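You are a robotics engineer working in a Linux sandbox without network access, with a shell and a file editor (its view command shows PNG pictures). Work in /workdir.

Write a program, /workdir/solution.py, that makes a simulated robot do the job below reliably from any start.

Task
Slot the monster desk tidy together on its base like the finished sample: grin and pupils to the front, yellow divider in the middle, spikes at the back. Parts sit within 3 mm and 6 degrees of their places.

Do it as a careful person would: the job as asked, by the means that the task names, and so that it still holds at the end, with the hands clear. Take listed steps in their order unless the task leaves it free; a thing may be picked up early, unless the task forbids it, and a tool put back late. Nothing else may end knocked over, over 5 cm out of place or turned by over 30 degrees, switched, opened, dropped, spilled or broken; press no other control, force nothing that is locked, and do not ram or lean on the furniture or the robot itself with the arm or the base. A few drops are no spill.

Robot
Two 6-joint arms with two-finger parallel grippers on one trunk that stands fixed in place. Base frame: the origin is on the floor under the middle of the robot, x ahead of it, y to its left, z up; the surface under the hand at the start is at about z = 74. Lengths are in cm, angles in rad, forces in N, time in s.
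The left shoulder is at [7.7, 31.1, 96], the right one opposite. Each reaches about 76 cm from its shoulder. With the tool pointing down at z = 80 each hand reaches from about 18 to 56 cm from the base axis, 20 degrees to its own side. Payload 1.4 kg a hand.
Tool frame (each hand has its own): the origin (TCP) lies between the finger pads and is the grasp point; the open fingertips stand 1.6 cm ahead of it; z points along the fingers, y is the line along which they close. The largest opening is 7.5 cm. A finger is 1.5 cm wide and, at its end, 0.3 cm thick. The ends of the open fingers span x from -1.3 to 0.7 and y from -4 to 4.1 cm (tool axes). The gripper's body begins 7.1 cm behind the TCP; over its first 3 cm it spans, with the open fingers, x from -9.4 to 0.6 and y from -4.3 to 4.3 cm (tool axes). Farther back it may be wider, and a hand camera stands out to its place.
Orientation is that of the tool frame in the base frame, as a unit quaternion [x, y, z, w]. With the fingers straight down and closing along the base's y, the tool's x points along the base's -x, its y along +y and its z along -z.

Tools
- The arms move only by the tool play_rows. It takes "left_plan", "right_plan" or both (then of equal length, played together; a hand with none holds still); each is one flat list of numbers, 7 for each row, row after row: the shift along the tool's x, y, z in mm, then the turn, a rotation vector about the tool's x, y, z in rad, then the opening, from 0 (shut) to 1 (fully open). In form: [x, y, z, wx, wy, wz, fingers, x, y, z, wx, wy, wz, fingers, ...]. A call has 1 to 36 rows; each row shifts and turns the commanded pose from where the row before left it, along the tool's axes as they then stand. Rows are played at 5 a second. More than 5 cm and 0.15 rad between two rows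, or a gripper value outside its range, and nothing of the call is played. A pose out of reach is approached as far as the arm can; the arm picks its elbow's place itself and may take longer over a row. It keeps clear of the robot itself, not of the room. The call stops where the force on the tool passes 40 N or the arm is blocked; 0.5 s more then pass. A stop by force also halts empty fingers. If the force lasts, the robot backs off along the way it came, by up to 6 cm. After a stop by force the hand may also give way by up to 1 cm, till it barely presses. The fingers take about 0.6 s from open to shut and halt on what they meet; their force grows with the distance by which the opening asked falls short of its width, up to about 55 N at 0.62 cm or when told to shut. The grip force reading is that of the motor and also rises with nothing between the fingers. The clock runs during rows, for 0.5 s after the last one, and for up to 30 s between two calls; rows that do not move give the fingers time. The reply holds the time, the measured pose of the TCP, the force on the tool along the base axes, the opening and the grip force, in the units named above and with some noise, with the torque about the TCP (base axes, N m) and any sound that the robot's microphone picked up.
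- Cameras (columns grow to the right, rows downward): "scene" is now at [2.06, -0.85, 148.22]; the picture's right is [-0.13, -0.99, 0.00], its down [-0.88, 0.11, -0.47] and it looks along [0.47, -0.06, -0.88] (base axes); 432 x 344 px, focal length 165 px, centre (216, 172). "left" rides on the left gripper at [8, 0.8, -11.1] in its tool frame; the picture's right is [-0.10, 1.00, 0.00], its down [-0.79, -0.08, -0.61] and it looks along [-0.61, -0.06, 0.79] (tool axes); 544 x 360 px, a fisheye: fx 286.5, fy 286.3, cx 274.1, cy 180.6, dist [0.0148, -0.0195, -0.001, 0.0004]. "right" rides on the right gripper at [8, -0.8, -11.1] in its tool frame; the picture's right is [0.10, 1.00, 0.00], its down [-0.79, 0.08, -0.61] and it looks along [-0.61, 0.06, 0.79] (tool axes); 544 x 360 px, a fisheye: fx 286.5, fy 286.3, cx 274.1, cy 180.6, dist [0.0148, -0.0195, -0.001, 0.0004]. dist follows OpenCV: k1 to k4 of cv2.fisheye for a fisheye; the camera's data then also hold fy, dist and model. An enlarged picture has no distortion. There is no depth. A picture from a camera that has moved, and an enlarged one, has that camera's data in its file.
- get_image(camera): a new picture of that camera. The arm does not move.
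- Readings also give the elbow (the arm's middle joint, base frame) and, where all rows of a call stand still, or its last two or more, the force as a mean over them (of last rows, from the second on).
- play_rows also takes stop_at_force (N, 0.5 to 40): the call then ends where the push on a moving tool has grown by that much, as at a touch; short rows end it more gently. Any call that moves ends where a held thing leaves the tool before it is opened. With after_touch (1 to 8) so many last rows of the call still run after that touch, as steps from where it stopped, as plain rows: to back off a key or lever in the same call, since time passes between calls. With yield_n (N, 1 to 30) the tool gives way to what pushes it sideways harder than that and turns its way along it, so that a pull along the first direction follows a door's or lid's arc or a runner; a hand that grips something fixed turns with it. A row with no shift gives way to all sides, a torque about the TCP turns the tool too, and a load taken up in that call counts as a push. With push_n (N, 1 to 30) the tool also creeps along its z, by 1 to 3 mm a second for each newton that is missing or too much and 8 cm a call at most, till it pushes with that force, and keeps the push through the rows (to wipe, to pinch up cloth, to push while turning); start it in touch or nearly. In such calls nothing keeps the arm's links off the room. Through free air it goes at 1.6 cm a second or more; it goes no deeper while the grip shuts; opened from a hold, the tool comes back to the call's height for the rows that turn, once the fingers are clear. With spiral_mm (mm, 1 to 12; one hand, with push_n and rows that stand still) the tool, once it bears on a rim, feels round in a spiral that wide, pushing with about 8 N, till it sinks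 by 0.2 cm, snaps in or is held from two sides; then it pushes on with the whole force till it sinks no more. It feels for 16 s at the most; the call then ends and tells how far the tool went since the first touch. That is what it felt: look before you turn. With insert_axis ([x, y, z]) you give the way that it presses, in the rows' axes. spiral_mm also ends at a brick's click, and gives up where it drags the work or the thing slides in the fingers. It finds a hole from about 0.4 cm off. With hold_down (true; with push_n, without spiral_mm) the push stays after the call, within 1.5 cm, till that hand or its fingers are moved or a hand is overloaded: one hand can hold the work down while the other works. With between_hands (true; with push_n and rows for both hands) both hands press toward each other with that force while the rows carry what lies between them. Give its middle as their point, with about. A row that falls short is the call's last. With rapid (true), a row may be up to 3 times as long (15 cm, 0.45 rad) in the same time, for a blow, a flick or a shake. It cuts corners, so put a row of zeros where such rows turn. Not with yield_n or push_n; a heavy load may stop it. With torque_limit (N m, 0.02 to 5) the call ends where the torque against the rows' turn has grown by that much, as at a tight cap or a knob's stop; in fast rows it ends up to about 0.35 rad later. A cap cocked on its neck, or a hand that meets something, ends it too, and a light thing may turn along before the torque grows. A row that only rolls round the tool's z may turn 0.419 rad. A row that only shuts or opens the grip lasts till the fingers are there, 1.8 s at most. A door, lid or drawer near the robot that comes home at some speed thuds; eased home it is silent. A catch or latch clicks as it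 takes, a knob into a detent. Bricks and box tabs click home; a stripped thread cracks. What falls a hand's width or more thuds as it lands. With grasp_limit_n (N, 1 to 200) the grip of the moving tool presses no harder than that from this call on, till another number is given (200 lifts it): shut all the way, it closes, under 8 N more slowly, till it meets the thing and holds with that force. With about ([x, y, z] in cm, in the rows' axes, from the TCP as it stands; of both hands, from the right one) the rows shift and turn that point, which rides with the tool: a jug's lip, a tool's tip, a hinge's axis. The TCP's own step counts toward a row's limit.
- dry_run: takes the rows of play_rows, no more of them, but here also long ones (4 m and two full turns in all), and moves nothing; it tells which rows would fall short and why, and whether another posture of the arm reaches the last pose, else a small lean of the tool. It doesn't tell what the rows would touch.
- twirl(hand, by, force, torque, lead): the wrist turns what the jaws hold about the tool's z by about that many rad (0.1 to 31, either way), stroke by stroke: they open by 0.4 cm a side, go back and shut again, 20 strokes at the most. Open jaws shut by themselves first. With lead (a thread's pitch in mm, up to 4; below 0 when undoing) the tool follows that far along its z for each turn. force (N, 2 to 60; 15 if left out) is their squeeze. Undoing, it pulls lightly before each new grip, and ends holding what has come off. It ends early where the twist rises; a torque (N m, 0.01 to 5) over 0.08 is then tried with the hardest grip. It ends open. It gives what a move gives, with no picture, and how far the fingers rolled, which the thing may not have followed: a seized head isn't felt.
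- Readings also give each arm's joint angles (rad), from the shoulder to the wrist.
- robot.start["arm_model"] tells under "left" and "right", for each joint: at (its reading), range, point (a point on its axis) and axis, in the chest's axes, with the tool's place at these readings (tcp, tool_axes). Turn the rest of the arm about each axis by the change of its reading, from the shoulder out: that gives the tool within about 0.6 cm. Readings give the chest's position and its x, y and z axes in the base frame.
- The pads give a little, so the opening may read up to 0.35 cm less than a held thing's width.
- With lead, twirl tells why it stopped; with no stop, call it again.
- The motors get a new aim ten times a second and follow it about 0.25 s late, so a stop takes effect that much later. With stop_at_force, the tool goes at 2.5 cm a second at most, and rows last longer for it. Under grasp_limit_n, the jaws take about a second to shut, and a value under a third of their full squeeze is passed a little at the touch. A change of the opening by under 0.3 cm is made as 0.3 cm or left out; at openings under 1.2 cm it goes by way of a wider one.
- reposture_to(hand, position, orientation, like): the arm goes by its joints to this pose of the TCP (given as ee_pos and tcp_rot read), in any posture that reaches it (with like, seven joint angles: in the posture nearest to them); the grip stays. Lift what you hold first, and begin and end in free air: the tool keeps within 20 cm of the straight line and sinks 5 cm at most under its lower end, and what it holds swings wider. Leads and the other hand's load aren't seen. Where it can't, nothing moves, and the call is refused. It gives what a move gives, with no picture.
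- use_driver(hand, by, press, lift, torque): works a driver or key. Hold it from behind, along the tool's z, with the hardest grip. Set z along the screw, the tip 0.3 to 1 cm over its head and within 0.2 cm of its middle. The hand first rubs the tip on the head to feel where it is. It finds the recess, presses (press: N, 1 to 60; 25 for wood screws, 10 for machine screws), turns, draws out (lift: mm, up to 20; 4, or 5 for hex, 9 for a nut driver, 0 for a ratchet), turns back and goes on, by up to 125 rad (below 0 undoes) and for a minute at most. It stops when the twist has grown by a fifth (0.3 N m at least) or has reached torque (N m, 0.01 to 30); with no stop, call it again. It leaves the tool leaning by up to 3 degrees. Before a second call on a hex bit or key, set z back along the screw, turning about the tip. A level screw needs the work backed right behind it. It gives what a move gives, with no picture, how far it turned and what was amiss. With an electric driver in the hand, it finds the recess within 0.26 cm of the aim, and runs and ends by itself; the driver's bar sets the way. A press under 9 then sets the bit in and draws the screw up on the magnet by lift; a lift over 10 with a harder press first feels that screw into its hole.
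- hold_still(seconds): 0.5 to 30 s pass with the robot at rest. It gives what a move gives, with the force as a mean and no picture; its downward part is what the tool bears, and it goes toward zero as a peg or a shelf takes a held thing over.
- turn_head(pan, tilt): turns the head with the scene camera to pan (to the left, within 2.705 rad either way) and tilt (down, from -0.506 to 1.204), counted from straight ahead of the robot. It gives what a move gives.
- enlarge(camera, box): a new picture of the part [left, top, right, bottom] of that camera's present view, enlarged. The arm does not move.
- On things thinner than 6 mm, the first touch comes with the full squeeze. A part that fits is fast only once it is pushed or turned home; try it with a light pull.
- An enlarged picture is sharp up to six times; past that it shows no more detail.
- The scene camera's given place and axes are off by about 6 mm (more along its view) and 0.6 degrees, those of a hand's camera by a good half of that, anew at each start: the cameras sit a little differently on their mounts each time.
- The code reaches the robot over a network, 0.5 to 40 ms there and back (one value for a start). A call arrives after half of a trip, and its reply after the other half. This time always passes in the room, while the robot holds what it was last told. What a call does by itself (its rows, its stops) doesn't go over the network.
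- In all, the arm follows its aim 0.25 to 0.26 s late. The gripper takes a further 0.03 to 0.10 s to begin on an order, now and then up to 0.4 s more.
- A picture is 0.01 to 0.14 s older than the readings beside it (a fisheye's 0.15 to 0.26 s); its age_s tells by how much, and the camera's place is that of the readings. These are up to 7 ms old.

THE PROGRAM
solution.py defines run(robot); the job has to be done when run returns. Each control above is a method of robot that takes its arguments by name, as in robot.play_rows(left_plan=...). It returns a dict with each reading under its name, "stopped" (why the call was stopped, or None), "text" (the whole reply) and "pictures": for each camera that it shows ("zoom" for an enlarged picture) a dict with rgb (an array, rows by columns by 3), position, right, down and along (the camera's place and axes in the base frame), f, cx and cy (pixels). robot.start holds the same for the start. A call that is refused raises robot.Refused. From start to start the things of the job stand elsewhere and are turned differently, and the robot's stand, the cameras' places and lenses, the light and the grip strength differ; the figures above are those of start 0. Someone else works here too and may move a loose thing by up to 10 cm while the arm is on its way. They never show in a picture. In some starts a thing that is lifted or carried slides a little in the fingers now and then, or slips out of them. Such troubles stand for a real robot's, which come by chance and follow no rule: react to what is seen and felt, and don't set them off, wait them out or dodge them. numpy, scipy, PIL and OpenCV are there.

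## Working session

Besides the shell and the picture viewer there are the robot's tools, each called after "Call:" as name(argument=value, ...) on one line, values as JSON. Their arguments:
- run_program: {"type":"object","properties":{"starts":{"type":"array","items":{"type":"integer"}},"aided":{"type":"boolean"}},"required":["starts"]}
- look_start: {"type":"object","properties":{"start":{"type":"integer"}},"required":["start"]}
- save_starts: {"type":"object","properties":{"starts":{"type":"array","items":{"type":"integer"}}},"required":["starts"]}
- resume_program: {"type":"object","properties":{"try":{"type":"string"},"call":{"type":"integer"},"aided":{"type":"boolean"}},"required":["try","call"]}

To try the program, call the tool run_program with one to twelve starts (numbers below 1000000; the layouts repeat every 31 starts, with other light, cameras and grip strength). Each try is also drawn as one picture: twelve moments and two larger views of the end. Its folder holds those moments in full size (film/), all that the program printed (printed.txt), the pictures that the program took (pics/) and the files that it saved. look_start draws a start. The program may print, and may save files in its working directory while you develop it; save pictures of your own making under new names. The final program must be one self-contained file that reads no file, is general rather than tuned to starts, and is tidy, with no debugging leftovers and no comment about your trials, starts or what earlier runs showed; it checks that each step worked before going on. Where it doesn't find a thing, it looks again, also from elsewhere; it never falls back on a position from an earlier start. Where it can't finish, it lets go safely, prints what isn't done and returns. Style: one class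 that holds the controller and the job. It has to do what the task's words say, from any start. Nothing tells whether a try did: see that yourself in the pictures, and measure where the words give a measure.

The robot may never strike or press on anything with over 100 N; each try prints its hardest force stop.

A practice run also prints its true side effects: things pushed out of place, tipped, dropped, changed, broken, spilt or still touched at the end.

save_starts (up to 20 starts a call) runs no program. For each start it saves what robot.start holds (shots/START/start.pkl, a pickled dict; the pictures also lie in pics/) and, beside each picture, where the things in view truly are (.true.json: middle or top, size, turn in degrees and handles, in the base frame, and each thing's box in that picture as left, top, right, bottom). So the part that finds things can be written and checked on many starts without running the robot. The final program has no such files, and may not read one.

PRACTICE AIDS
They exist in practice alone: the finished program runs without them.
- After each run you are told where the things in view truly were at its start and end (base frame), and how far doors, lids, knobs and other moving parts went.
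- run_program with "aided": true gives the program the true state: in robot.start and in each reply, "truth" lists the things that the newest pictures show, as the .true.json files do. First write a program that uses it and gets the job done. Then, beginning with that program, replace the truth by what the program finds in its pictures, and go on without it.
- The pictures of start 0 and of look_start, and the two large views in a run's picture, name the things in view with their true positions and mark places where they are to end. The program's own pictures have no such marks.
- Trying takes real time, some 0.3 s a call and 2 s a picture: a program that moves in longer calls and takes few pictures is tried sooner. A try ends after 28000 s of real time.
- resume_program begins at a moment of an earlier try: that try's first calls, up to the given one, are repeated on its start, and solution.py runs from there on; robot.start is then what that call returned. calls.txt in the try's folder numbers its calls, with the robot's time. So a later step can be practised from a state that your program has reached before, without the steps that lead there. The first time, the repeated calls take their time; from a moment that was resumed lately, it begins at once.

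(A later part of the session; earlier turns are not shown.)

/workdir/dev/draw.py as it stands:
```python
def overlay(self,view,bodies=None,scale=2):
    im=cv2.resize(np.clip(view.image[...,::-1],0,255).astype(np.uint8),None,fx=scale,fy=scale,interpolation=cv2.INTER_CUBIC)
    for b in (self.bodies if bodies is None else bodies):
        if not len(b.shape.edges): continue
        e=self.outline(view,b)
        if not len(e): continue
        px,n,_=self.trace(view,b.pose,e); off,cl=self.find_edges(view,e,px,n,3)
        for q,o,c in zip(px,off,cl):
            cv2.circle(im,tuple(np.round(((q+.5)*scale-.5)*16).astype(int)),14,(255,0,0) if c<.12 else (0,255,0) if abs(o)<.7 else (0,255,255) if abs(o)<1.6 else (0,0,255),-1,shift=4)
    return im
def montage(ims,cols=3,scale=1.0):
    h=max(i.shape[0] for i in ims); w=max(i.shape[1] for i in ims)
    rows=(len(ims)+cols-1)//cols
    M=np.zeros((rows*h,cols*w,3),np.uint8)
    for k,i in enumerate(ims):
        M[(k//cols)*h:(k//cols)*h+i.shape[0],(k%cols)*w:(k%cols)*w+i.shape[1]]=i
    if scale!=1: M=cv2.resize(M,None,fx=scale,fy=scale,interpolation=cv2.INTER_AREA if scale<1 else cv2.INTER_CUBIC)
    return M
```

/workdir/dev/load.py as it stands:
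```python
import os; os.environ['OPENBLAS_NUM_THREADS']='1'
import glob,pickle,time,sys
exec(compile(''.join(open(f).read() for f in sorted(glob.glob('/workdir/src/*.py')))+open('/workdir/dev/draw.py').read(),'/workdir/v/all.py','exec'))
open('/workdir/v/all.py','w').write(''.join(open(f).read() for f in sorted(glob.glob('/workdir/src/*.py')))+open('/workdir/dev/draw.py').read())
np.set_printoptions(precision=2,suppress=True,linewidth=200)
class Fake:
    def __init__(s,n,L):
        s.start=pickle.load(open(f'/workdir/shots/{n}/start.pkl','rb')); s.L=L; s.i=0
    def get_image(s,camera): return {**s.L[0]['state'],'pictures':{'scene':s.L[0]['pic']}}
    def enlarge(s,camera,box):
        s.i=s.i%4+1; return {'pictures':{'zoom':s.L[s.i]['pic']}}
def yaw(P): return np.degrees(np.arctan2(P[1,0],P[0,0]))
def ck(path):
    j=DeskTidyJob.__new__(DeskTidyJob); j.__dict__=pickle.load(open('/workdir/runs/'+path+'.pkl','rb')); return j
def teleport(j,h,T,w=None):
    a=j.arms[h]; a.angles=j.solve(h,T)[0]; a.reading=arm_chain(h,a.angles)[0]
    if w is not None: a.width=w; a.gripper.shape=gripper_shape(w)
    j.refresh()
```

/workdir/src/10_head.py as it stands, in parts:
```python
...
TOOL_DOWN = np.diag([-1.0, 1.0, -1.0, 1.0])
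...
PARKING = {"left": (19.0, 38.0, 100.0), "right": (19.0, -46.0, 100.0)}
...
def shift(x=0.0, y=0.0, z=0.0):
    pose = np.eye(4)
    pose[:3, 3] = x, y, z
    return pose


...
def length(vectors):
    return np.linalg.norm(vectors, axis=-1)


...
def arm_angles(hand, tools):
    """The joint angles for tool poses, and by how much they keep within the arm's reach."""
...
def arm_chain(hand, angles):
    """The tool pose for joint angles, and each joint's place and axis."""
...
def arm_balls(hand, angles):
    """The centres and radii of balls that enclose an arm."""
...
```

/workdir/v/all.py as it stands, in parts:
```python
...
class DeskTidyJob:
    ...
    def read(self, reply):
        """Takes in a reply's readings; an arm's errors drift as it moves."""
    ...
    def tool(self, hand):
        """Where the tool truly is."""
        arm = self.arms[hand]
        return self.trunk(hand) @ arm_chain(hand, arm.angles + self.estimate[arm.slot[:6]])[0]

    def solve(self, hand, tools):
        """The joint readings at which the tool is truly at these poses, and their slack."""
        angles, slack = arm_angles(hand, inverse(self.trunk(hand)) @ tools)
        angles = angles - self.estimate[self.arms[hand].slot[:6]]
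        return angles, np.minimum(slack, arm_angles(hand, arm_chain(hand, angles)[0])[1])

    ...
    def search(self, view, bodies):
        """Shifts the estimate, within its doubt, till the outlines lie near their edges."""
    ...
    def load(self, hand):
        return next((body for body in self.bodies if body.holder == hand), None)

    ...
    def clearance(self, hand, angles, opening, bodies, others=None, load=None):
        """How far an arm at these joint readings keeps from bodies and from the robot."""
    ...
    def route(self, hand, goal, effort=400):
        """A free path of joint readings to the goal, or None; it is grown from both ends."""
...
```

```bash
cd /workdir; cat > dev/t18.py <<'E'
exec(open('/workdir/dev/load.py').read())
import re,collections
D=pickle.load(open(f'/workdir/runs/025_start0/keep.pkl','rb'))
hit=np.array([bool(re.search(r'7 \(row \d: the arm would meet the other',t['text'])) for _,_,t in D]); d=np.array([x[1] for x in D])
for a in range(-3,7): m=(d>=a)&(d<a+1); print(a,m.sum(),hit[m].sum())
for A,dd,t in sorted([x for x,h in zip(D,hit) if h],key=lambda x:-x[1])[:14]:
    (b1,r),(b2,_)=arm_balls('left',A['left'][None]),arm_balls('right',A['right'][None]); M=length(b1[0][:,None]-b2[0])-r-r[:,None]
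    print(round(dd,1),np.unravel_index(M.argmin(),M.shape),re.findall(r'row [\d, ]+\(row \d: [^;]*; short by [\d.]+',t['text'])[:1])
E
python3 dev/t18.py | sed 's/np.int64//g'
```

```text
-3 69 3
-2 65 7
-1 55 1
0 79 0
1 96 0
2 46 0
3 32 0
4 33 0
5 19 0
6 6 0
-1.0 ((12), (12)) ['row 6, 7 (row 6: the arm would meet the other arm; short by 2.4']
-1.3 ((19), (13)) ['row 7 (row 7: the arm would meet the other arm; short by 3.4']
-1.4 ((15), (19)) ['row 6, 7 (row 6: the arm would meet the other arm; short by 2.2']
-1.4 ((11), (19)) ['row 7 (row 7: the arm would meet the other arm; short by 2.6']
-1.5 ((13), (13)) ['row 7 (row 7: the arm would meet the other arm; short by 2.2']
-1.5 ((17), (19)) ['row 5, 6, 7 (row 5: the arm would meet the other arm; short by 0.8']
-1.5 ((16), (17)) ['row 7 (row 7: the arm would meet the other arm; short by 4.0']
-1.6 ((10), (19)) ['row 7 (row 7: the arm would meet the other arm; short by 1.8']
-2.1 ((19), (19)) ['row 5, 6, 7 (row 5: the arm would meet the other arm; short by 2.4']
-2.2 ((19), (10)) ['row 7 (row 7: the arm would meet the other arm; short by 2.2']
-2.9 ((18), (19)) ['row 6, 7 (row 6: the arm would meet the other arm; short by 3.1']
```

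```bash
cd /workdir; cat > dev/t19.py <<'E'
exec(open('/workdir/dev/load.py').read())
j=ck('023_start51/ck287'); h='left'; a=j.arms[h]
print(a.angles,j.tool(h)[:3,2:].T,arm_angles(h,a.reading)[1],a.width)
for b in j.bodies: print(b.kind,j.clearance(h,a.angles[None],a.width,[b],[]).round(2),end=' ')
print(j.clearance(h,a.angles[None],a.width,[]),j.tool('right')[:3,3])
g=j.solve(h,shift(*PARKING[h])@TOOL_DOWN)[0]; print(j.clearance(h,g[None],a.width,j.bodies))
for k in range(4):
    t=time.time(); p=j.route(h,g); print(p is not None,round(time.time()-t,1))
E
python3 dev/t19.py
```

```text
[0.32 1.05 0.91 0.94 0.91 1.95] [[-0.02 -0.64 -0.77]
 [54.71  0.43 88.08]] 0.10974845709436076 3.07
sample [4.] side [4.] stand [4.] side [2.24] stand [4.] spiked [1.18] stand [4.] divider [2.36] stand [4.] face [4.] stand [4.] base [4.] board [4.] room [4.] eye [4.] eye [4.] [4.] [42.52 -7.4  97.42]
[4.]
False 7.8
False 9.3
False 8.1
False 8.0
```

```bash
cd /workdir; cat >> dev/t19.py <<'E'
P=np.linspace(a.angles,g,25); print(g); print(j.clearance(h,P,a.width,j.bodies)); print(j.clearance(h,P,a.width,[]));print(j.clearance(h,P,a.width,[],[]))
print(j.arms['right'].angles)
r=np.random.default_rng(0); ok=0
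for k in range(20):
    lift=r.uniform(2,10)*Z; stop,sl=arm_angles(h,shift(*lift)@a.reading); print(round(lift[2],1),sl.round(2),arm_angles(h,arm_chain(h,stop)[0])[1].round(2),j.clearance(h,np.linspace(a.angles,stop,5),a.width,j.bodies)) if k<5 else 0
E
sed -i 's/for k in range(4):/for k in range(0):/' dev/t19.py; python3 dev/t19.py; grep -c . runs/023_start51/calls.txt; tail -4 runs/023_start51/calls.txt
```

```text
[0.32 1.05 0.91 0.94 0.91 1.95] [[-0.02 -0.64 -0.77]
 [54.71  0.43 88.08]] 0.10974845709436076 3.07
sample [4.] side [4.] stand [4.] side [2.24] stand [4.] spiked [1.18] stand [4.] divider [2.36] stand [4.] face [4.] stand [4.] base [4.] board [4.] room [4.] eye [4.] eye [4.] [4.] [42.52 -7.4  97.42]
[4.]
[-0.4  -0.32  2.    1.45  1.59 -0.42]
[1.18 0.95 1.79 3.9  4.   4.   4.   4.   4.   4.   4.   4.   4.   4.   4.   4.   4.   4.   4.   4.   4.   4.   3.74 3.74 4.  ]
[4.   4.   4.   4.   4.   4.   4.   4.   4.   4.   4.   4.   4.   4.   4.   4.   4.   4.   4.   4.   4.   4.   3.74 3.74 4.  ]
[4.   4.   4.   4.   4.   4.   4.   4.   4.   4.   4.   4.   4.   4.   4.   4.   4.   4.   4.   4.   4.   4.   3.74 3.74 4.  ]
[ 0.51 -0.05  2.22  0.06  1.73  1.51]
7.1 0.04 0.04 [1.18 1.07 1.46 2.52 3.92]
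4.2 0.11 0.11 [1.18 1.17 1.18 1.28 1.84]
2.3 0.11 0.11 [1.18 1.18 1.21 1.21 1.22]
2.1 0.11 0.11 [1.18 1.19 1.21 1.21 1.21]
8.5 -0.0 -0.0 [1.18 0.96 1.84 4.   3.42]
288
285 387.4 s play_rows
286 387.4 s enlarge
287 388.2 s enlarge
288 401.7 s play_rows
```

```bash
cd /workdir && wc -l src/* && cat src/10_head.py src/20_class.py
```

```text
  448 src/10_head.py
  110 src/20_class.py
  235 src/30_vision.py
  210 src/40_survey.py
  245 src/50_motion.py
  138 src/60_plan.py
  185 src/70_job.py
 1571 total
"""Slots the monster desk tidy together on its base.

The head camera finds the parts. Each part is then picked up by the hand that
can best reach both ends of its trip and is steered into place by fitting the
parts' outlines to the pictures of both hand cameras.

Lengths are in cm and angles in rad; poses are 4 x 4 matrices. A part's own
axes are x across it, y from its front to its back and z up from its foot.
"""
import functools
import itertools
from types import SimpleNamespace as Record

import cv2
import numpy as np
from numpy.linalg import inv as inverse
from scipy.linalg import block_diag
from scipy.spatial import ConvexHull
from scipy.spatial.transform import Rotation

DEGREE = np.pi / 180
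X, Y, Z = np.eye(3)
HANDS = {"left": 1, "right": -1}
OTHER = {"left": "right", "right": "left"}

# The arms.
SHOULDER = np.array([6.0, 30.0, 96.0])
SHOULDER_OFFSET, UPPER_ARM, FOREARM, ELBOW_KINK = 2.0, 26.4, 25.22, 0.24
WRIST_LINK, TOOL_LENGTH, TOOL_OFFSET = 7.39, 16.63, 4.4
JOINT_RANGE = np.array([[-2.583, 3.019], [-1.536, 2.059], [0.035, 3.054],
                        [-1.536, 1.536], [0.035, 3.107], [-2.059, 2.059]])
JOINT_PACE = np.array([32, 32, 28, 22, 22, 16])
MAX_STRETCH, MAX_OPENING, FINGERTIP = 51.0, 7.5, 1.6
TOOL_DOWN = np.diag([-1.0, 1.0, -1.0, 1.0])
# A finger's straight edge, and its sections along the tool: z, the other edge and the thickness.
FINGER_EDGE = 0.65
FINGER = [(1.55, -0.53, 0.29), (-0.2, -1.96, 0.57), (-4.2, -6.4, 2.8), (-5.2, -9.5, 3.0),
          (-6.0, -9.5, 3.0)]
MAP_SCALE, GRIP_FORCE, LIGHT_GRIP, PRESS = 9.0, 40.0, 8.0, 1.2
PARKING = {"left": (19.0, 38.0, 100.0), "right": (19.0, -46.0, 100.0)}

# The kit.
TABLE_Z, BOARD_Z = 74.0, 74.9
THICKNESS, SLOT_WIDTH, CHAMFER = 0.6, 0.68, 0.15
BASE_HEIGHT, GROOVE_DEPTH, GROOVE_X, GROOVE_LENGTH = 1.4, 0.7, 5.0, 11.35
WALL_HEIGHT, SLOT_PITCH, TAB_X, TAB_HEIGHT = 8.0, 4.0, 2.6, 1.2
EYE_RADIUS, EYE_MIDDLE, EYE_THICKNESS = 1.68, 1.3, 1.58

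# Colour classes and their typical red, green and blue.
GREY, WOOD, PURPLE, ORANGE, YELLOW, GREEN, UNKNOWN = range(7)
TINTS = np.array([[0, 0, 0], [0.72, 0.57, 0.4], [0.576, 0.389, 0.72], [0.882, 0.441, 0.168],
                  [0.773, 0.611, 0.17], [0.573, 0.764, 0.298]])
HUES = np.array([0, 36, 274, 20, 52, 85])


def doubt(cm, degrees):
    """Standard errors along and about a body's own three axes."""
    return np.r_[np.ones(3) * cm, np.ones(3) * degrees * DEGREE]


# An arm's unknowns: its joints' offsets, its trunk's pose and its camera's mount.
ARM_DOUBT = np.r_[np.array([0.8, 0.7, 0.8, 2.0, 2.0, 2.6]) * DEGREE,
                  doubt(0.6, 0.7), doubt((0.3, 0.3, 0.45), 0.4)]
HEAD_DOUBT, MODEL_DOUBT = doubt((0.5, 0.5, 0.9), 0.6), doubt(0.015, 0.12)


def shift(x=0.0, y=0.0, z=0.0):
    pose = np.eye(4)
    pose[:3, 3] = x, y, z
    return pose


def turn(vector, about=(0.0, 0.0, 0.0)):
    pose = np.eye(4)
    pose[:3, :3] = cv2.Rodrigues(np.asarray(vector, float))[0]
    pose[:3, 3] = about - pose[:3, :3] @ about
    return pose


def frame(x_axis, y_axis, z_axis, origin):
    left, _, right = np.linalg.svd(np.array([x_axis, y_axis, z_axis], float).T)
    pose = shift(*origin)
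    pose[:3, :3] = left @ right
    return pose


def place(pose, points):
    """Points carried by one pose, or by each of a stack of poses."""
    moved = np.asarray(points, float) @ np.swapaxes(pose[..., :3, :3], -1, -2)
    return moved + (pose[:3, 3] if pose.ndim == 2 else pose[:, None, :3, 3])


def gap(pose, goal):
    """The shift and the rotation vector, in common axes, from a pose to a goal."""
    rotation = Rotation.from_matrix(goal[:3, :3] @ pose[:3, :3].T).as_rotvec()
    return np.r_[goal[:3, 3] - pose[:3, 3], rotation]


def twist(step):
    return shift(*step[:3]) @ turn(step[3:])


def adjoint(pose):
    """Turns a small step in the pose's own axes into one about the room's origin."""
    axes = pose[:3, :3]
    return np.block([[axes, np.cross(pose[:3, 3], axes.T).T], [np.zeros((3, 3)), axes]])


def dot(vectors, others):
    return (vectors * others).sum(axis=-1)


def length(vectors):
    return np.linalg.norm(vectors, axis=-1)


def unit(vectors):
    return vectors / (length(vectors)[..., None] + 1e-12)


def arm_plane(heading):
    """The level directions along and across an arm with this heading."""
    outward = np.multiply.outer(np.cos(heading), X) + np.multiply.outer(np.sin(heading), Y)
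    return outward, np.cross(Z, outward)


def link(pitch, outward):
    return np.sin(pitch)[..., None] * outward + np.cos(pitch)[..., None] * Z


def arm_angles(hand, tools):
    """The joint angles for tool poses, and by how much they keep within the arm's reach."""
    side, across, ahead = HANDS[hand], tools[..., :3, 0], tools[..., :3, 2]
    wrist = tools[..., :3, 3] - TOOL_OFFSET * across - TOOL_LENGTH * ahead - SHOULDER * (1, side, 1)
    heading = np.arctan2(wrist[..., 1], wrist[..., 0])
    outward, sideways = arm_plane(heading)
    pitch = np.arctan2(dot(ahead, outward), ahead[..., 2]) % (2 * np.pi)
    span = wrist - SHOULDER_OFFSET * outward - WRIST_LINK * link(pitch, outward)
    bend = (dot(span, span) - UPPER_ARM ** 2 - FOREARM ** 2) / (2 * UPPER_ARM * FOREARM)
    bend = np.arccos(np.clip(bend, -1, 1))
    lift = np.arctan2(dot(span, outward), span[..., 2]) - np.arctan2(
        FOREARM * np.sin(bend), UPPER_ARM + FOREARM * np.cos(bend))
    unrolled = np.cross(sideways, link(pitch, outward))
    roll = np.arctan2(dot(np.cross(unrolled, across), ahead), dot(unrolled, across))
    angles = np.stack([-side * heading, lift, bend + ELBOW_KINK, pitch - lift - bend - ELBOW_KINK,
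                       np.arccos(np.clip(-side * dot(ahead, sideways), -1, 1)), -side * roll], -1)
    slack = np.minimum(angles - JOINT_RANGE[:, 0], JOINT_RANGE[:, 1] - angles).min(axis=-1)
    return angles, np.minimum(slack, (MAX_STRETCH - length(span)) / 10)


def arm_chain(hand, angles):
    """The tool pose for joint angles, and each joint's place and axis."""
    side = HANDS[hand]
    heading, lift, bend, flex, swing, roll = np.moveaxis(angles, -1, 0)
    outward, sideways = arm_plane(-side * heading)
    last = link(lift + bend + flex, outward)
    joints = SHOULDER * (1, side, 1) + np.cumsum(np.stack(
        [0 * last, SHOULDER_OFFSET * outward, UPPER_ARM * link(lift, outward),
         FOREARM * link(lift + bend - ELBOW_KINK, outward), WRIST_LINK * last, 0 * last], -2), -2)
    ahead = np.sin(swing)[..., None] * last - side * np.cos(swing)[..., None] * sideways
    unrolled = np.cross(sideways, last)
    across = (np.cos(roll)[..., None] * unrolled
              - side * np.sin(roll)[..., None] * np.cross(ahead, unrolled))
    tools = np.tile(np.eye(4), angles.shape[:-1] + (1, 1))
    tools[..., :3, :] = np.stack([across, np.cross(ahead, across), ahead, joints[..., 5, :]
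                                  + TOOL_OFFSET * across + TOOL_LENGTH * ahead], -1)
    axes = [0 * last - side * Z, sideways, sideways, sideways, -side * unrolled, -side * ahead]
    return tools, joints, np.stack(axes, -2)


def solid(corners, colour=UNKNOWN):
    """A convex body as its corners and its outward planes."""
    corners = np.asarray(corners, float)
    planes = np.unique(ConvexHull(corners).equations.round(5), axis=0)
    return Record(corners=corners, planes=planes, colour=colour)


def block(xs, ys, zs):
    return solid(list(itertools.product(xs, ys, zs)))


def plate(outline, thickness):
    return solid([(x, y, z) for x, z in outline for y in (-thickness / 2, thickness / 2)])


def edge(start, end, face, other_face, colour, mark=False, pitch=0.2):
    """Spots along an edge: place, direction, two face normals, colour and kind.

    The rim of a dark mark has the surface's normal and the way into the mark.
    """
    start, end = np.asarray(start, float), np.asarray(end, float)
    count = max(1, round(length(end - start) / pitch))
    spots = start + (np.arange(count)[:, None] + 0.5) / count * (end - start)
    shared = np.r_[unit(end - start), face, other_face, colour, mark]
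    return np.c_[spots, np.tile(shared, (count, 1))]


def prism_edges(outline, thickness, colour):
    """The outer edges of a plate whose outline runs anticlockwise in x and z."""
    corners = np.array([(x, 0.0, z) for x, z in outline])
    sides = np.roll(corners, -1, axis=0) - corners
    normals = unit(np.cross(Y, sides))
    half, edges = Y * thickness / 2, []
    for i, (corner, side) in enumerate(zip(corners, sides)):
        edges += [edge(corner + s * half, corner + side + s * half, s * Y, normals[i], colour)
                  for s in (-1, 1)]
        if sides[i - 1] @ normals[i] > 1e-6:
            edges.append(edge(corner - half, corner + half, normals[i - 1], normals[i], colour))
    return edges


def mark_edges(corners, normal, colour):
    corners = np.asarray(corners, float)
    edges = []
    for start, end in zip(corners, np.roll(corners, -1, axis=0)):
        inward = unit(np.cross(normal, end - start))
        inward *= np.sign(inward @ (corners.mean(axis=0) - start))
        edges.append(edge(start, end, normal, inward, colour, mark=True))
    return edges


def shape(solids, edges=(), colour=None):
    for piece in solids if colour else ():
        piece.colour = colour
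    corners = np.vstack([piece.corners for piece in solids])
    low, high = corners.min(axis=0), corners.max(axis=0)
    return Record(solids=solids, edges=np.vstack([np.zeros((0, 14)), *edges]), low=low, high=high,
                  middle=(low + high) / 2, radius=length(high - low) / 2,
                  box=block(*zip(low, high)))


def skin(solids, pitch):
    """Points spread over the surfaces of these solids."""
    points = []
    for piece in solids:
        for corners in piece.corners[ConvexHull(piece.corners).simplices]:
            count = int(2 * length(corners - np.roll(corners, 1, axis=0)).max() / pitch) + 1
            a, b = np.triu_indices(count + 1)
            points.append(np.c_[a, b - a, count - b] @ corners / count)
    points = np.vstack([piece.corners for piece in solids] + points)
    return points[np.unique(np.round(points / pitch), axis=0, return_index=True)[1]]


def placed_edges(pose, edges):
    axes = edges[:, 3:12].reshape(-1, 3, 3) @ pose[:3, :3].T
    return np.c_[place(pose, edges[:, :3]), axes.reshape(-1, 9), edges[:, 12:]]


def joined(pieces):
    """One shape from pairs of a shape and its pose."""
    solids = [solid(place(pose, part.corners), part.colour)
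              for piece, pose in pieces for part in piece.solids]
    return shape(solids, [placed_edges(pose, piece.edges) for piece, pose in pieces])


def slot_outline(x, mouth, end):
    """A slot's corners in their anticlockwise order round the panel."""
    way = np.sign(end - mouth)
    half = way * SLOT_WIDTH / 2
    near = [(half + way * CHAMFER, mouth), (half, mouth + way * CHAMFER), (half, end)]
    return [(x - dx, z) for dx, z in near] + [(x + dx, z) for dx, z in near[::-1]]


def comb(half_width, slots, heights):
    """The teeth between a panel's slots."""
    cuts = [x + s * SLOT_WIDTH / 2 for x in slots for s in (-1, 1)]
    return [block(xs, (-THICKNESS / 2, THICKNESS / 2), heights)
            for xs in np.reshape([-half_width, *cuts, half_width], (-1, 2))]


def side_shape():
    half, top = 5.6, GROOVE_DEPTH + WALL_HEIGHT
    floor, slots = top - WALL_HEIGHT / 2, (-SLOT_PITCH, 0.0, SLOT_PITCH)
    outline = [(-half, 0), (half, 0), (half, top)]
    for x in slots[::-1]:
        outline += slot_outline(x, top, floor)
    outline.append((-half, top))
    solids = comb(half, [], (0, floor)) + comb(half, slots, (floor, top))
    return shape(solids, prism_edges(outline, THICKNESS, PURPLE), PURPLE)


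def cross_shape(colour, top, crests=(), marks=()):
    half, roof, slots = 6.6, WALL_HEIGHT / 2 + 0.04, (-GROOVE_X, GROOVE_X)
    outline = [(-half, 0), *slot_outline(slots[0], 0, roof), *slot_outline(slots[1], 0, roof),
               (half, 0), (half, top), *itertools.chain(*crests), (-half, top)]
    solids = comb(half, slots, (0, roof)) + comb(half, [], (roof, top))
    solids += [plate(crest, THICKNESS) for crest in crests]
    return shape(solids, prism_edges(outline, THICKNESS, colour) + list(marks), colour)


def face_shape():
    top, tip = WALL_HEIGHT, WALL_HEIGHT + TAB_HEIGHT
    tabs = [[(x + 0.6, top), (x + 0.6, tip - 0.12), (x + 0.5, tip), (x - 0.5, tip),
             (x - 0.6, tip - 0.12), (x - 0.6, top)] for x in (TAB_X, -TAB_X)]
    grin = [(3.83 * np.cos(a), -THICKNESS / 2, 6.0 - 3.6 * np.sin(a))
            for a in np.linspace(0, np.pi, 19)]
    return cross_shape(GREEN, top, tabs, mark_edges(grin, -Y, GREEN)[:-1])


def spiked_shape():
    spikes = [[(x + 2.0, 9.5), (x, 12.0), (x - 2.0, 9.5)] for x in (4.4, 0.0, -4.4)]
    return cross_shape(ORANGE, 9.5, spikes)


def eye_shape():
    start = np.arcsin(EYE_MIDDLE / EYE_RADIUS)
    outline = [(EYE_RADIUS * np.cos(a), EYE_MIDDLE + EYE_RADIUS * np.sin(a))
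               for a in np.linspace(-start, np.pi + start, 25)]
    socket = [(-0.65, -0.35, 0), (0.65, -0.35, 0), (0.65, 0.35, 0), (-0.65, 0.35, 0)]
    edges = prism_edges(outline, EYE_THICKNESS, GREY) + mark_edges(socket, -Z, GREY)
    return shape([plate(outline[::3], EYE_THICKNESS)], edges)


def base_shape():
    half, depth, top = 7.48, 13.56, BASE_HEIGHT
    outline = [(-half, 0.02), (half, 0.02), (half, top - 0.02), (-half, top - 0.02)]
    edges = prism_edges(outline, depth, WOOD)
    for x in (-GROOVE_X, GROOVE_X):
        edges += mark_edges([(x + a * SLOT_WIDTH / 2, b * GROOVE_LENGTH / 2, top)
                             for a, b in ((-1, -1), (1, -1), (1, 1), (-1, 1))], Z, WOOD)
    return shape([plate(outline, depth)], edges)


def board_shape():
    low = TABLE_Z - BOARD_Z
    outline = [(-41.0, low), (41.0, low), (41.0, 0), (-41.0, 0)]
    return shape([plate(outline, 32.0)], [part[::6] for part in prism_edges(outline, 32.0, GREY)])


@functools.lru_cache(maxsize=64)
def gripper_shape(opening):
    solids = [block((-9.6, 0.8), (-4.5, 4.5), (-9.3, -6.0)),
              block((-9.4, -1.3), (-3.1, 3.1), (-20.0, -9.3))]
    edges = []
    for side in (-1, 1):
        levels = np.array([[(x, side * (opening / 2 + y), z) for x in (back, FINGER_EDGE)
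                            for y in (0, thickness)] for z, back, thickness in FINGER])
        solids += [solid([*upper, *lower]) for upper, lower in zip(levels, levels[1:])]
        tip, pad = levels[:2]
        edges += [edge(tip[2], tip[3], X, Z, GREY, pitch=0.02),
                  edge(tip[3], pad[3], X, side * Y, GREY, pitch=0.1),
                  edge(tip[2], tip[0], -side * Y, Z, GREY),
                  edge(tip[0], pad[0], -side * Y, -X, GREY)]
    return shape(solids, edges)


@functools.lru_cache(maxsize=64)
def gripper_probes(opening):
    """Points and balls, as x, y, z and radius, that stand for the gripper and its camera."""
    solids = gripper_shape(opening).solids
    tips = [piece for piece in solids if piece.corners[:, 2].max() > -1]
    points = np.vstack([skin(tips, 0.55), skin(solids, 1.5)])
    camera = [(8.6, 0, -11.6, 2.7), (5.5, 0, -13.0, 1.8), (2.5, 0, -13.0, 1.8)]
    return np.vstack([np.c_[points, np.zeros(len(points))], camera])


def arm_balls(hand, angles):
    """The centres and radii of balls that enclose an arm."""
    tools, joints, _ = arm_chain(hand, angles)
    links = [(joint, share) for joint in (1, 2) for share in np.arange(0.2, 1.1, 0.2)] + [(3, 1)]
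    centres = [joints[:, joint] * (1 - share) + joints[:, joint + 1] * share for joint, share in links]
    hand_balls = np.array([(-4.4, 0, -12, 4.0), (-2, 2.5, -6, 4.2), (-2, -2.5, -6, 4.2),
                           (-7, 2.5, -6.5, 4.0), (-7, -2.5, -6.5, 4.0), (-0.5, 2, -0.5, 2.8),
                           (-0.5, -2, -0.5, 2.8), (3.5, 0, -13, 2.5), (8.6, 0, -11.6, 2.9)])
    return (np.concatenate([np.stack(centres, 1), place(tools, hand_balls[:, :3])], axis=1),
            np.r_[np.full(len(links), 4.8), hand_balls[:, 3]])


SHAPES = {"base": base_shape(), "side": side_shape(), "divider": cross_shape(YELLOW, WALL_HEIGHT),
          "spiked": spiked_shape(), "face": face_shape(), "eye": eye_shape(),
          "board": board_shape(),
          "stand": shape([block((-3.0, 3.0), ys, (0, 2.0)) for ys in ((-1.2, -0.36), (0.36, 1.2))])}
# Round the board: the table, the window wall on the left and other people's things on the right.
SHAPES["room"] = shape([block((-99, 99), (-60, 70), (-20, TABLE_Z - BOARD_Z)),
                        block((-99, -55), (-70, 70), (-20, 99)),
                        block((54.5, 99), (-10, 70), (-20, 10))])
WORK_AREA = shift(47.0, 0, BOARD_Z) @ turn(-Z * np.pi / 2)
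FURNITURE = ("board", "room")
PANEL_COLOURS = {"side": PURPLE, "divider": YELLOW, "spiked": ORANGE, "face": GREEN}

# Each seat's kind of part and its pose on the base.
SEATS = {
    "right side": ("side", shift(GROOVE_X, 0, BASE_HEIGHT - GROOVE_DEPTH) @ turn(Z * np.pi / 2)),
    "left side": ("side", shift(-GROOVE_X, 0, BASE_HEIGHT - GROOVE_DEPTH) @ turn(Z * np.pi / 2)),
    "divider": ("divider", shift(0, 0, BASE_HEIGHT)),
    "spikes": ("spiked", shift(0, SLOT_PITCH, BASE_HEIGHT)),
    "face": ("face", shift(0, -SLOT_PITCH, BASE_HEIGHT)),
    "left eye": ("eye", shift(-TAB_X, -SLOT_PITCH, BASE_HEIGHT + WALL_HEIGHT)),
    "right eye": ("eye", shift(TAB_X, -SLOT_PITCH, BASE_HEIGHT + WALL_HEIGHT)),
}
SHAPES["sample"] = joined([(SHAPES["base"], np.eye(4))]
                          + [(SHAPES[kind], pose) for kind, pose in SEATS.values()])
HALF_TURN, QUARTER_TURN = turn(Z * np.pi), turn(X * np.pi / 2)
# For each kind: the heights over its seat at which it enters a joint, and the seats that bear it.
CROSS_JOINT = ((WALL_HEIGHT, WALL_HEIGHT / 2), ("left side", "right side"))
JOINTS = {"side": ((GROOVE_DEPTH,), ()), "eye": ((TAB_HEIGHT,), ("face",)),
          "divider": CROSS_JOINT, "spiked": CROSS_JOINT, "face": CROSS_JOINT}
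EYE_RESTS = [np.eye(4), QUARTER_TURN, inverse(QUARTER_TURN), QUARTER_TURN @ QUARTER_TURN]


def pinches(spot, ahead, closing, width, opening, cost, lean=0.0):
    """The two grasps, in a part's axes, whose fingertips reach a spot."""
    return [Record(pose=frame(np.cross(way, ahead), way, ahead, spot - FINGERTIP * ahead),
                   width=width, opening=opening, cost=cost, lean=lean) for way in (closing, -closing)]


def panel_grasps(kind, top, places, slot, tooth):
    """Pinches of a panel's faces from all round, and of its outer teeth for when it lies flat.

    A leaning pinch reaches farther, and pulls the panel straight as it is lifted.
    """
    half, grasps = SHAPES[kind].high[0], []
    holds = [(x, top - 1.3, 0, lean, 0.12 * (abs(x) - min(np.abs(places))) + 9 * abs(lean))
             for x in places for lean in np.array([0, 4, -4, 9, -9, 16, -16, 24, -24]) * DEGREE]
    for side in (-1, 1):
        holds += [(side * (half - 1.0), top - 2.0, -side * 90, 0, 1), (side * 2, 1.3, 180, 0, 1)]
    for (x, z, inward, lean, cost), tilt in itertools.product(holds, np.arange(-70, 71, 10) * DEGREE):
        ahead = np.sin(inward * DEGREE + tilt) * X - np.cos(inward * DEGREE + tilt) * Z
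        spot = np.array([x, 0, z + 2.5 * abs(lean)]) + 1.4 * ahead
        grasps += pinches(spot, ahead, Y, THICKNESS, 2.2 + 3 * abs(lean), cost + 0.5 * tilt ** 2, lean)
    width = half - slot - SLOT_WIDTH / 2
    for side, face, tilt in itertools.product((-1, 1), (-1, 1), np.arange(-30, 31, 10) * DEGREE):
        spot = np.array([side * (half - width / 2), face * (0.2 - 0.6 * abs(np.sin(tilt))), tooth])
        ahead = face * np.cos(tilt) * Y + np.sin(tilt) * Z
        grasps += pinches(spot, ahead, X, width, width + 0.32, 4 + 2 * abs(tilt))
    return grasps


def eye_grasps():
    """Pinches of an eye's faces and of its rim, from all round."""
    grasps, middle = [], EYE_MIDDLE * Z
    for angle in np.arange(48) * np.pi / 24:
        ahead = np.sin(angle) * X - np.cos(angle) * Z
        cost = 0.3 * (1 - np.cos(angle))
        grasps += pinches(middle + 0.7 * ahead, ahead, Y, EYE_THICKNESS, 2.9, cost)
        ahead = np.sin(angle) * Y - np.cos(angle) * Z
        for depth in (0.25, 0.8):
            grasps += pinches(middle + depth * ahead, ahead, X, 2 * EYE_RADIUS, 4.5, cost + 1.1 - depth)
    return grasps


GRASPS = {"side": panel_grasps("side", GROOVE_DEPTH + WALL_HEIGHT, (2, -2), SLOT_PITCH, 6.3),
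          "divider": panel_grasps("divider", WALL_HEIGHT, (0, 2, -2, 4, -4), GROOVE_X, 2.4),
          "spiked": panel_grasps("spiked", 10.0, (0, 2, -2, 4, -4), GROOVE_X, 2.4),
          "face": panel_grasps("face", WALL_HEIGHT, (0, 2, -2, 4, -4), GROOVE_X, 2.4),
          "eye": eye_grasps()}




class Trouble(Exception):
    """A step did not work out."""


class DeskTidyJob:
    """The controller and the job."""

    def __init__(self, robot):
        self.robot, self.readings = robot, {}
        self.random = np.random.default_rng(0)
        self.cast = {camera: np.ones(3) for camera in (*HANDS, "scene")}
        self.estimate, self.covariance = np.zeros(0), np.zeros((0, 0))
        self.head_slot = self.allot(HEAD_DOUBT)
        self.arms = {hand: Record(slot=self.allot(ARM_DOUBT), angles=None, gripper=Record(
            kind="gripper", holder=hand, anchor=np.eye(4), slot=None)) for hand in HANDS}
        self.bodies = []
        self.read(robot.start)
        for hand, arm in self.arms.items():
            arm.lens = robot.start["pictures"][hand]
            arm.mount = inverse(arm.reading) @ self.camera_pose(arm.lens)
            arm.opening = arm.width

    def read(self, reply):
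        """Takes in a reply's readings; an arm's errors drift as it moves."""
        self.readings.update(reply)
        for hand, arm in self.arms.items():
            arm.reading = shift(*self.readings[hand + "_ee_pos"])
            arm.reading[:3, :3] = Rotation.from_quat(self.readings[hand + "_tcp_rot"]).as_matrix()
            angles, arm.width = arm_angles(hand, arm.reading)[0], self.readings[hand + "_grip_width"]
            if arm.angles is not None:
                travel = min(length(angles - arm.angles), 1.0)
                self.loosen(arm.slot, np.full(6, np.sqrt(0.0002 + 0.02 * travel) * DEGREE))
            arm.angles, arm.gripper.shape = angles, gripper_shape(round(max(arm.width, 0), 2))
        self.refresh()
        return reply

    # ---------------------------------------------------------------- the estimate
    # One Kalman filter holds the errors of the arms, the cameras and the bodies' poses.

    def allot(self, doubts):
        start = len(self.estimate)
        self.estimate = np.r_[self.estimate, np.zeros(len(doubts))]
        self.covariance = block_diag(self.covariance, np.diag(doubts ** 2))
        return np.arange(start, len(self.estimate))

    def loosen(self, slot, doubts):
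        self.covariance[slot[:len(doubts)], slot[:len(doubts)]] += doubts ** 2

    def new_body(self, kind):
        return Record(kind=kind, shape=SHAPES[kind], slot=self.allot(np.ones(6)), holder=None,
                      anchor=np.eye(4), pose=np.eye(4))

    def assume(self, body, pose, doubts, holder=None):
        """Starts a body's estimate afresh, standing in the room or riding with a hand."""
        body.holder, body.pose = holder, pose
        body.anchor = inverse(self.tool(holder)) @ pose if holder else pose
        self.estimate[body.slot] = self.covariance[body.slot] = self.covariance[:, body.slot] = 0
        self.loosen(body.slot, doubts)

    def trunk(self, hand):
        chest = shift(z=SHOULDER[2])
        return chest @ twist(self.estimate[self.arms[hand].slot[6:12]]) @ inverse(chest)

    def tool(self, hand):
        """Where the tool truly is."""
        arm = self.arms[hand]
        return self.trunk(hand) @ arm_chain(hand, arm.angles + self.estimate[arm.slot[:6]])[0]

    def solve(self, hand, tools):
        """The joint readings at which the tool is truly at these poses, and their slack."""
        angles, slack = arm_angles(hand, inverse(self.trunk(hand)) @ tools)
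        angles = angles - self.estimate[self.arms[hand].slot[:6]]
        return angles, np.minimum(slack, arm_angles(hand, arm_chain(hand, angles)[0])[1])

    def eyepoint(self, hand):
        """The hand camera's pose in the tool's axes."""
        arm = self.arms[hand]
        return arm.mount @ twist(self.estimate[arm.slot[12:]])

    def refresh(self, view=None, bodies=()):
        """Brings the poses of the bodies and of a view into line with the estimate."""
        tools = {hand: self.tool(hand) for hand in HANDS}
        for body in (*self.bodies, *bodies, *self.grippers()):
            step = np.eye(4) if body.slot is None else twist(self.estimate[body.slot])
            body.pose = tools.get(body.holder, np.eye(4)) @ body.anchor @ step
        if view and view.holder:
            view.pose = tools[view.holder] @ self.eyepoint(view.holder)
        elif view:
            view.pose = view.anchor @ twist(self.estimate[view.slot])

    def grippers(self):
        return [arm.gripper for arm in self.arms.values()]

    def motion(self, thing):
        """How a body or a camera moves in the room with each of the unknowns."""
        rates = np.zeros((6, len(self.estimate)))
        if thing.holder:
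            slot = self.arms[thing.holder].slot
            _, joints, axes = arm_chain(thing.holder, self.arms[thing.holder].angles
                                        + self.estimate[slot[:6]])
            rates[:, slot[:6]] = np.c_[np.cross(joints, axes), axes].T
            rates[:, slot[6:12]] = adjoint(shift(z=SHOULDER[2]))
        if thing.slot is not None:
            rates[:, thing.slot] = adjoint(thing.pose)
        return rates

    def relative_motion(self, body, other):
        return adjoint(inverse(body.pose)) @ (self.motion(body) - self.motion(other))
```

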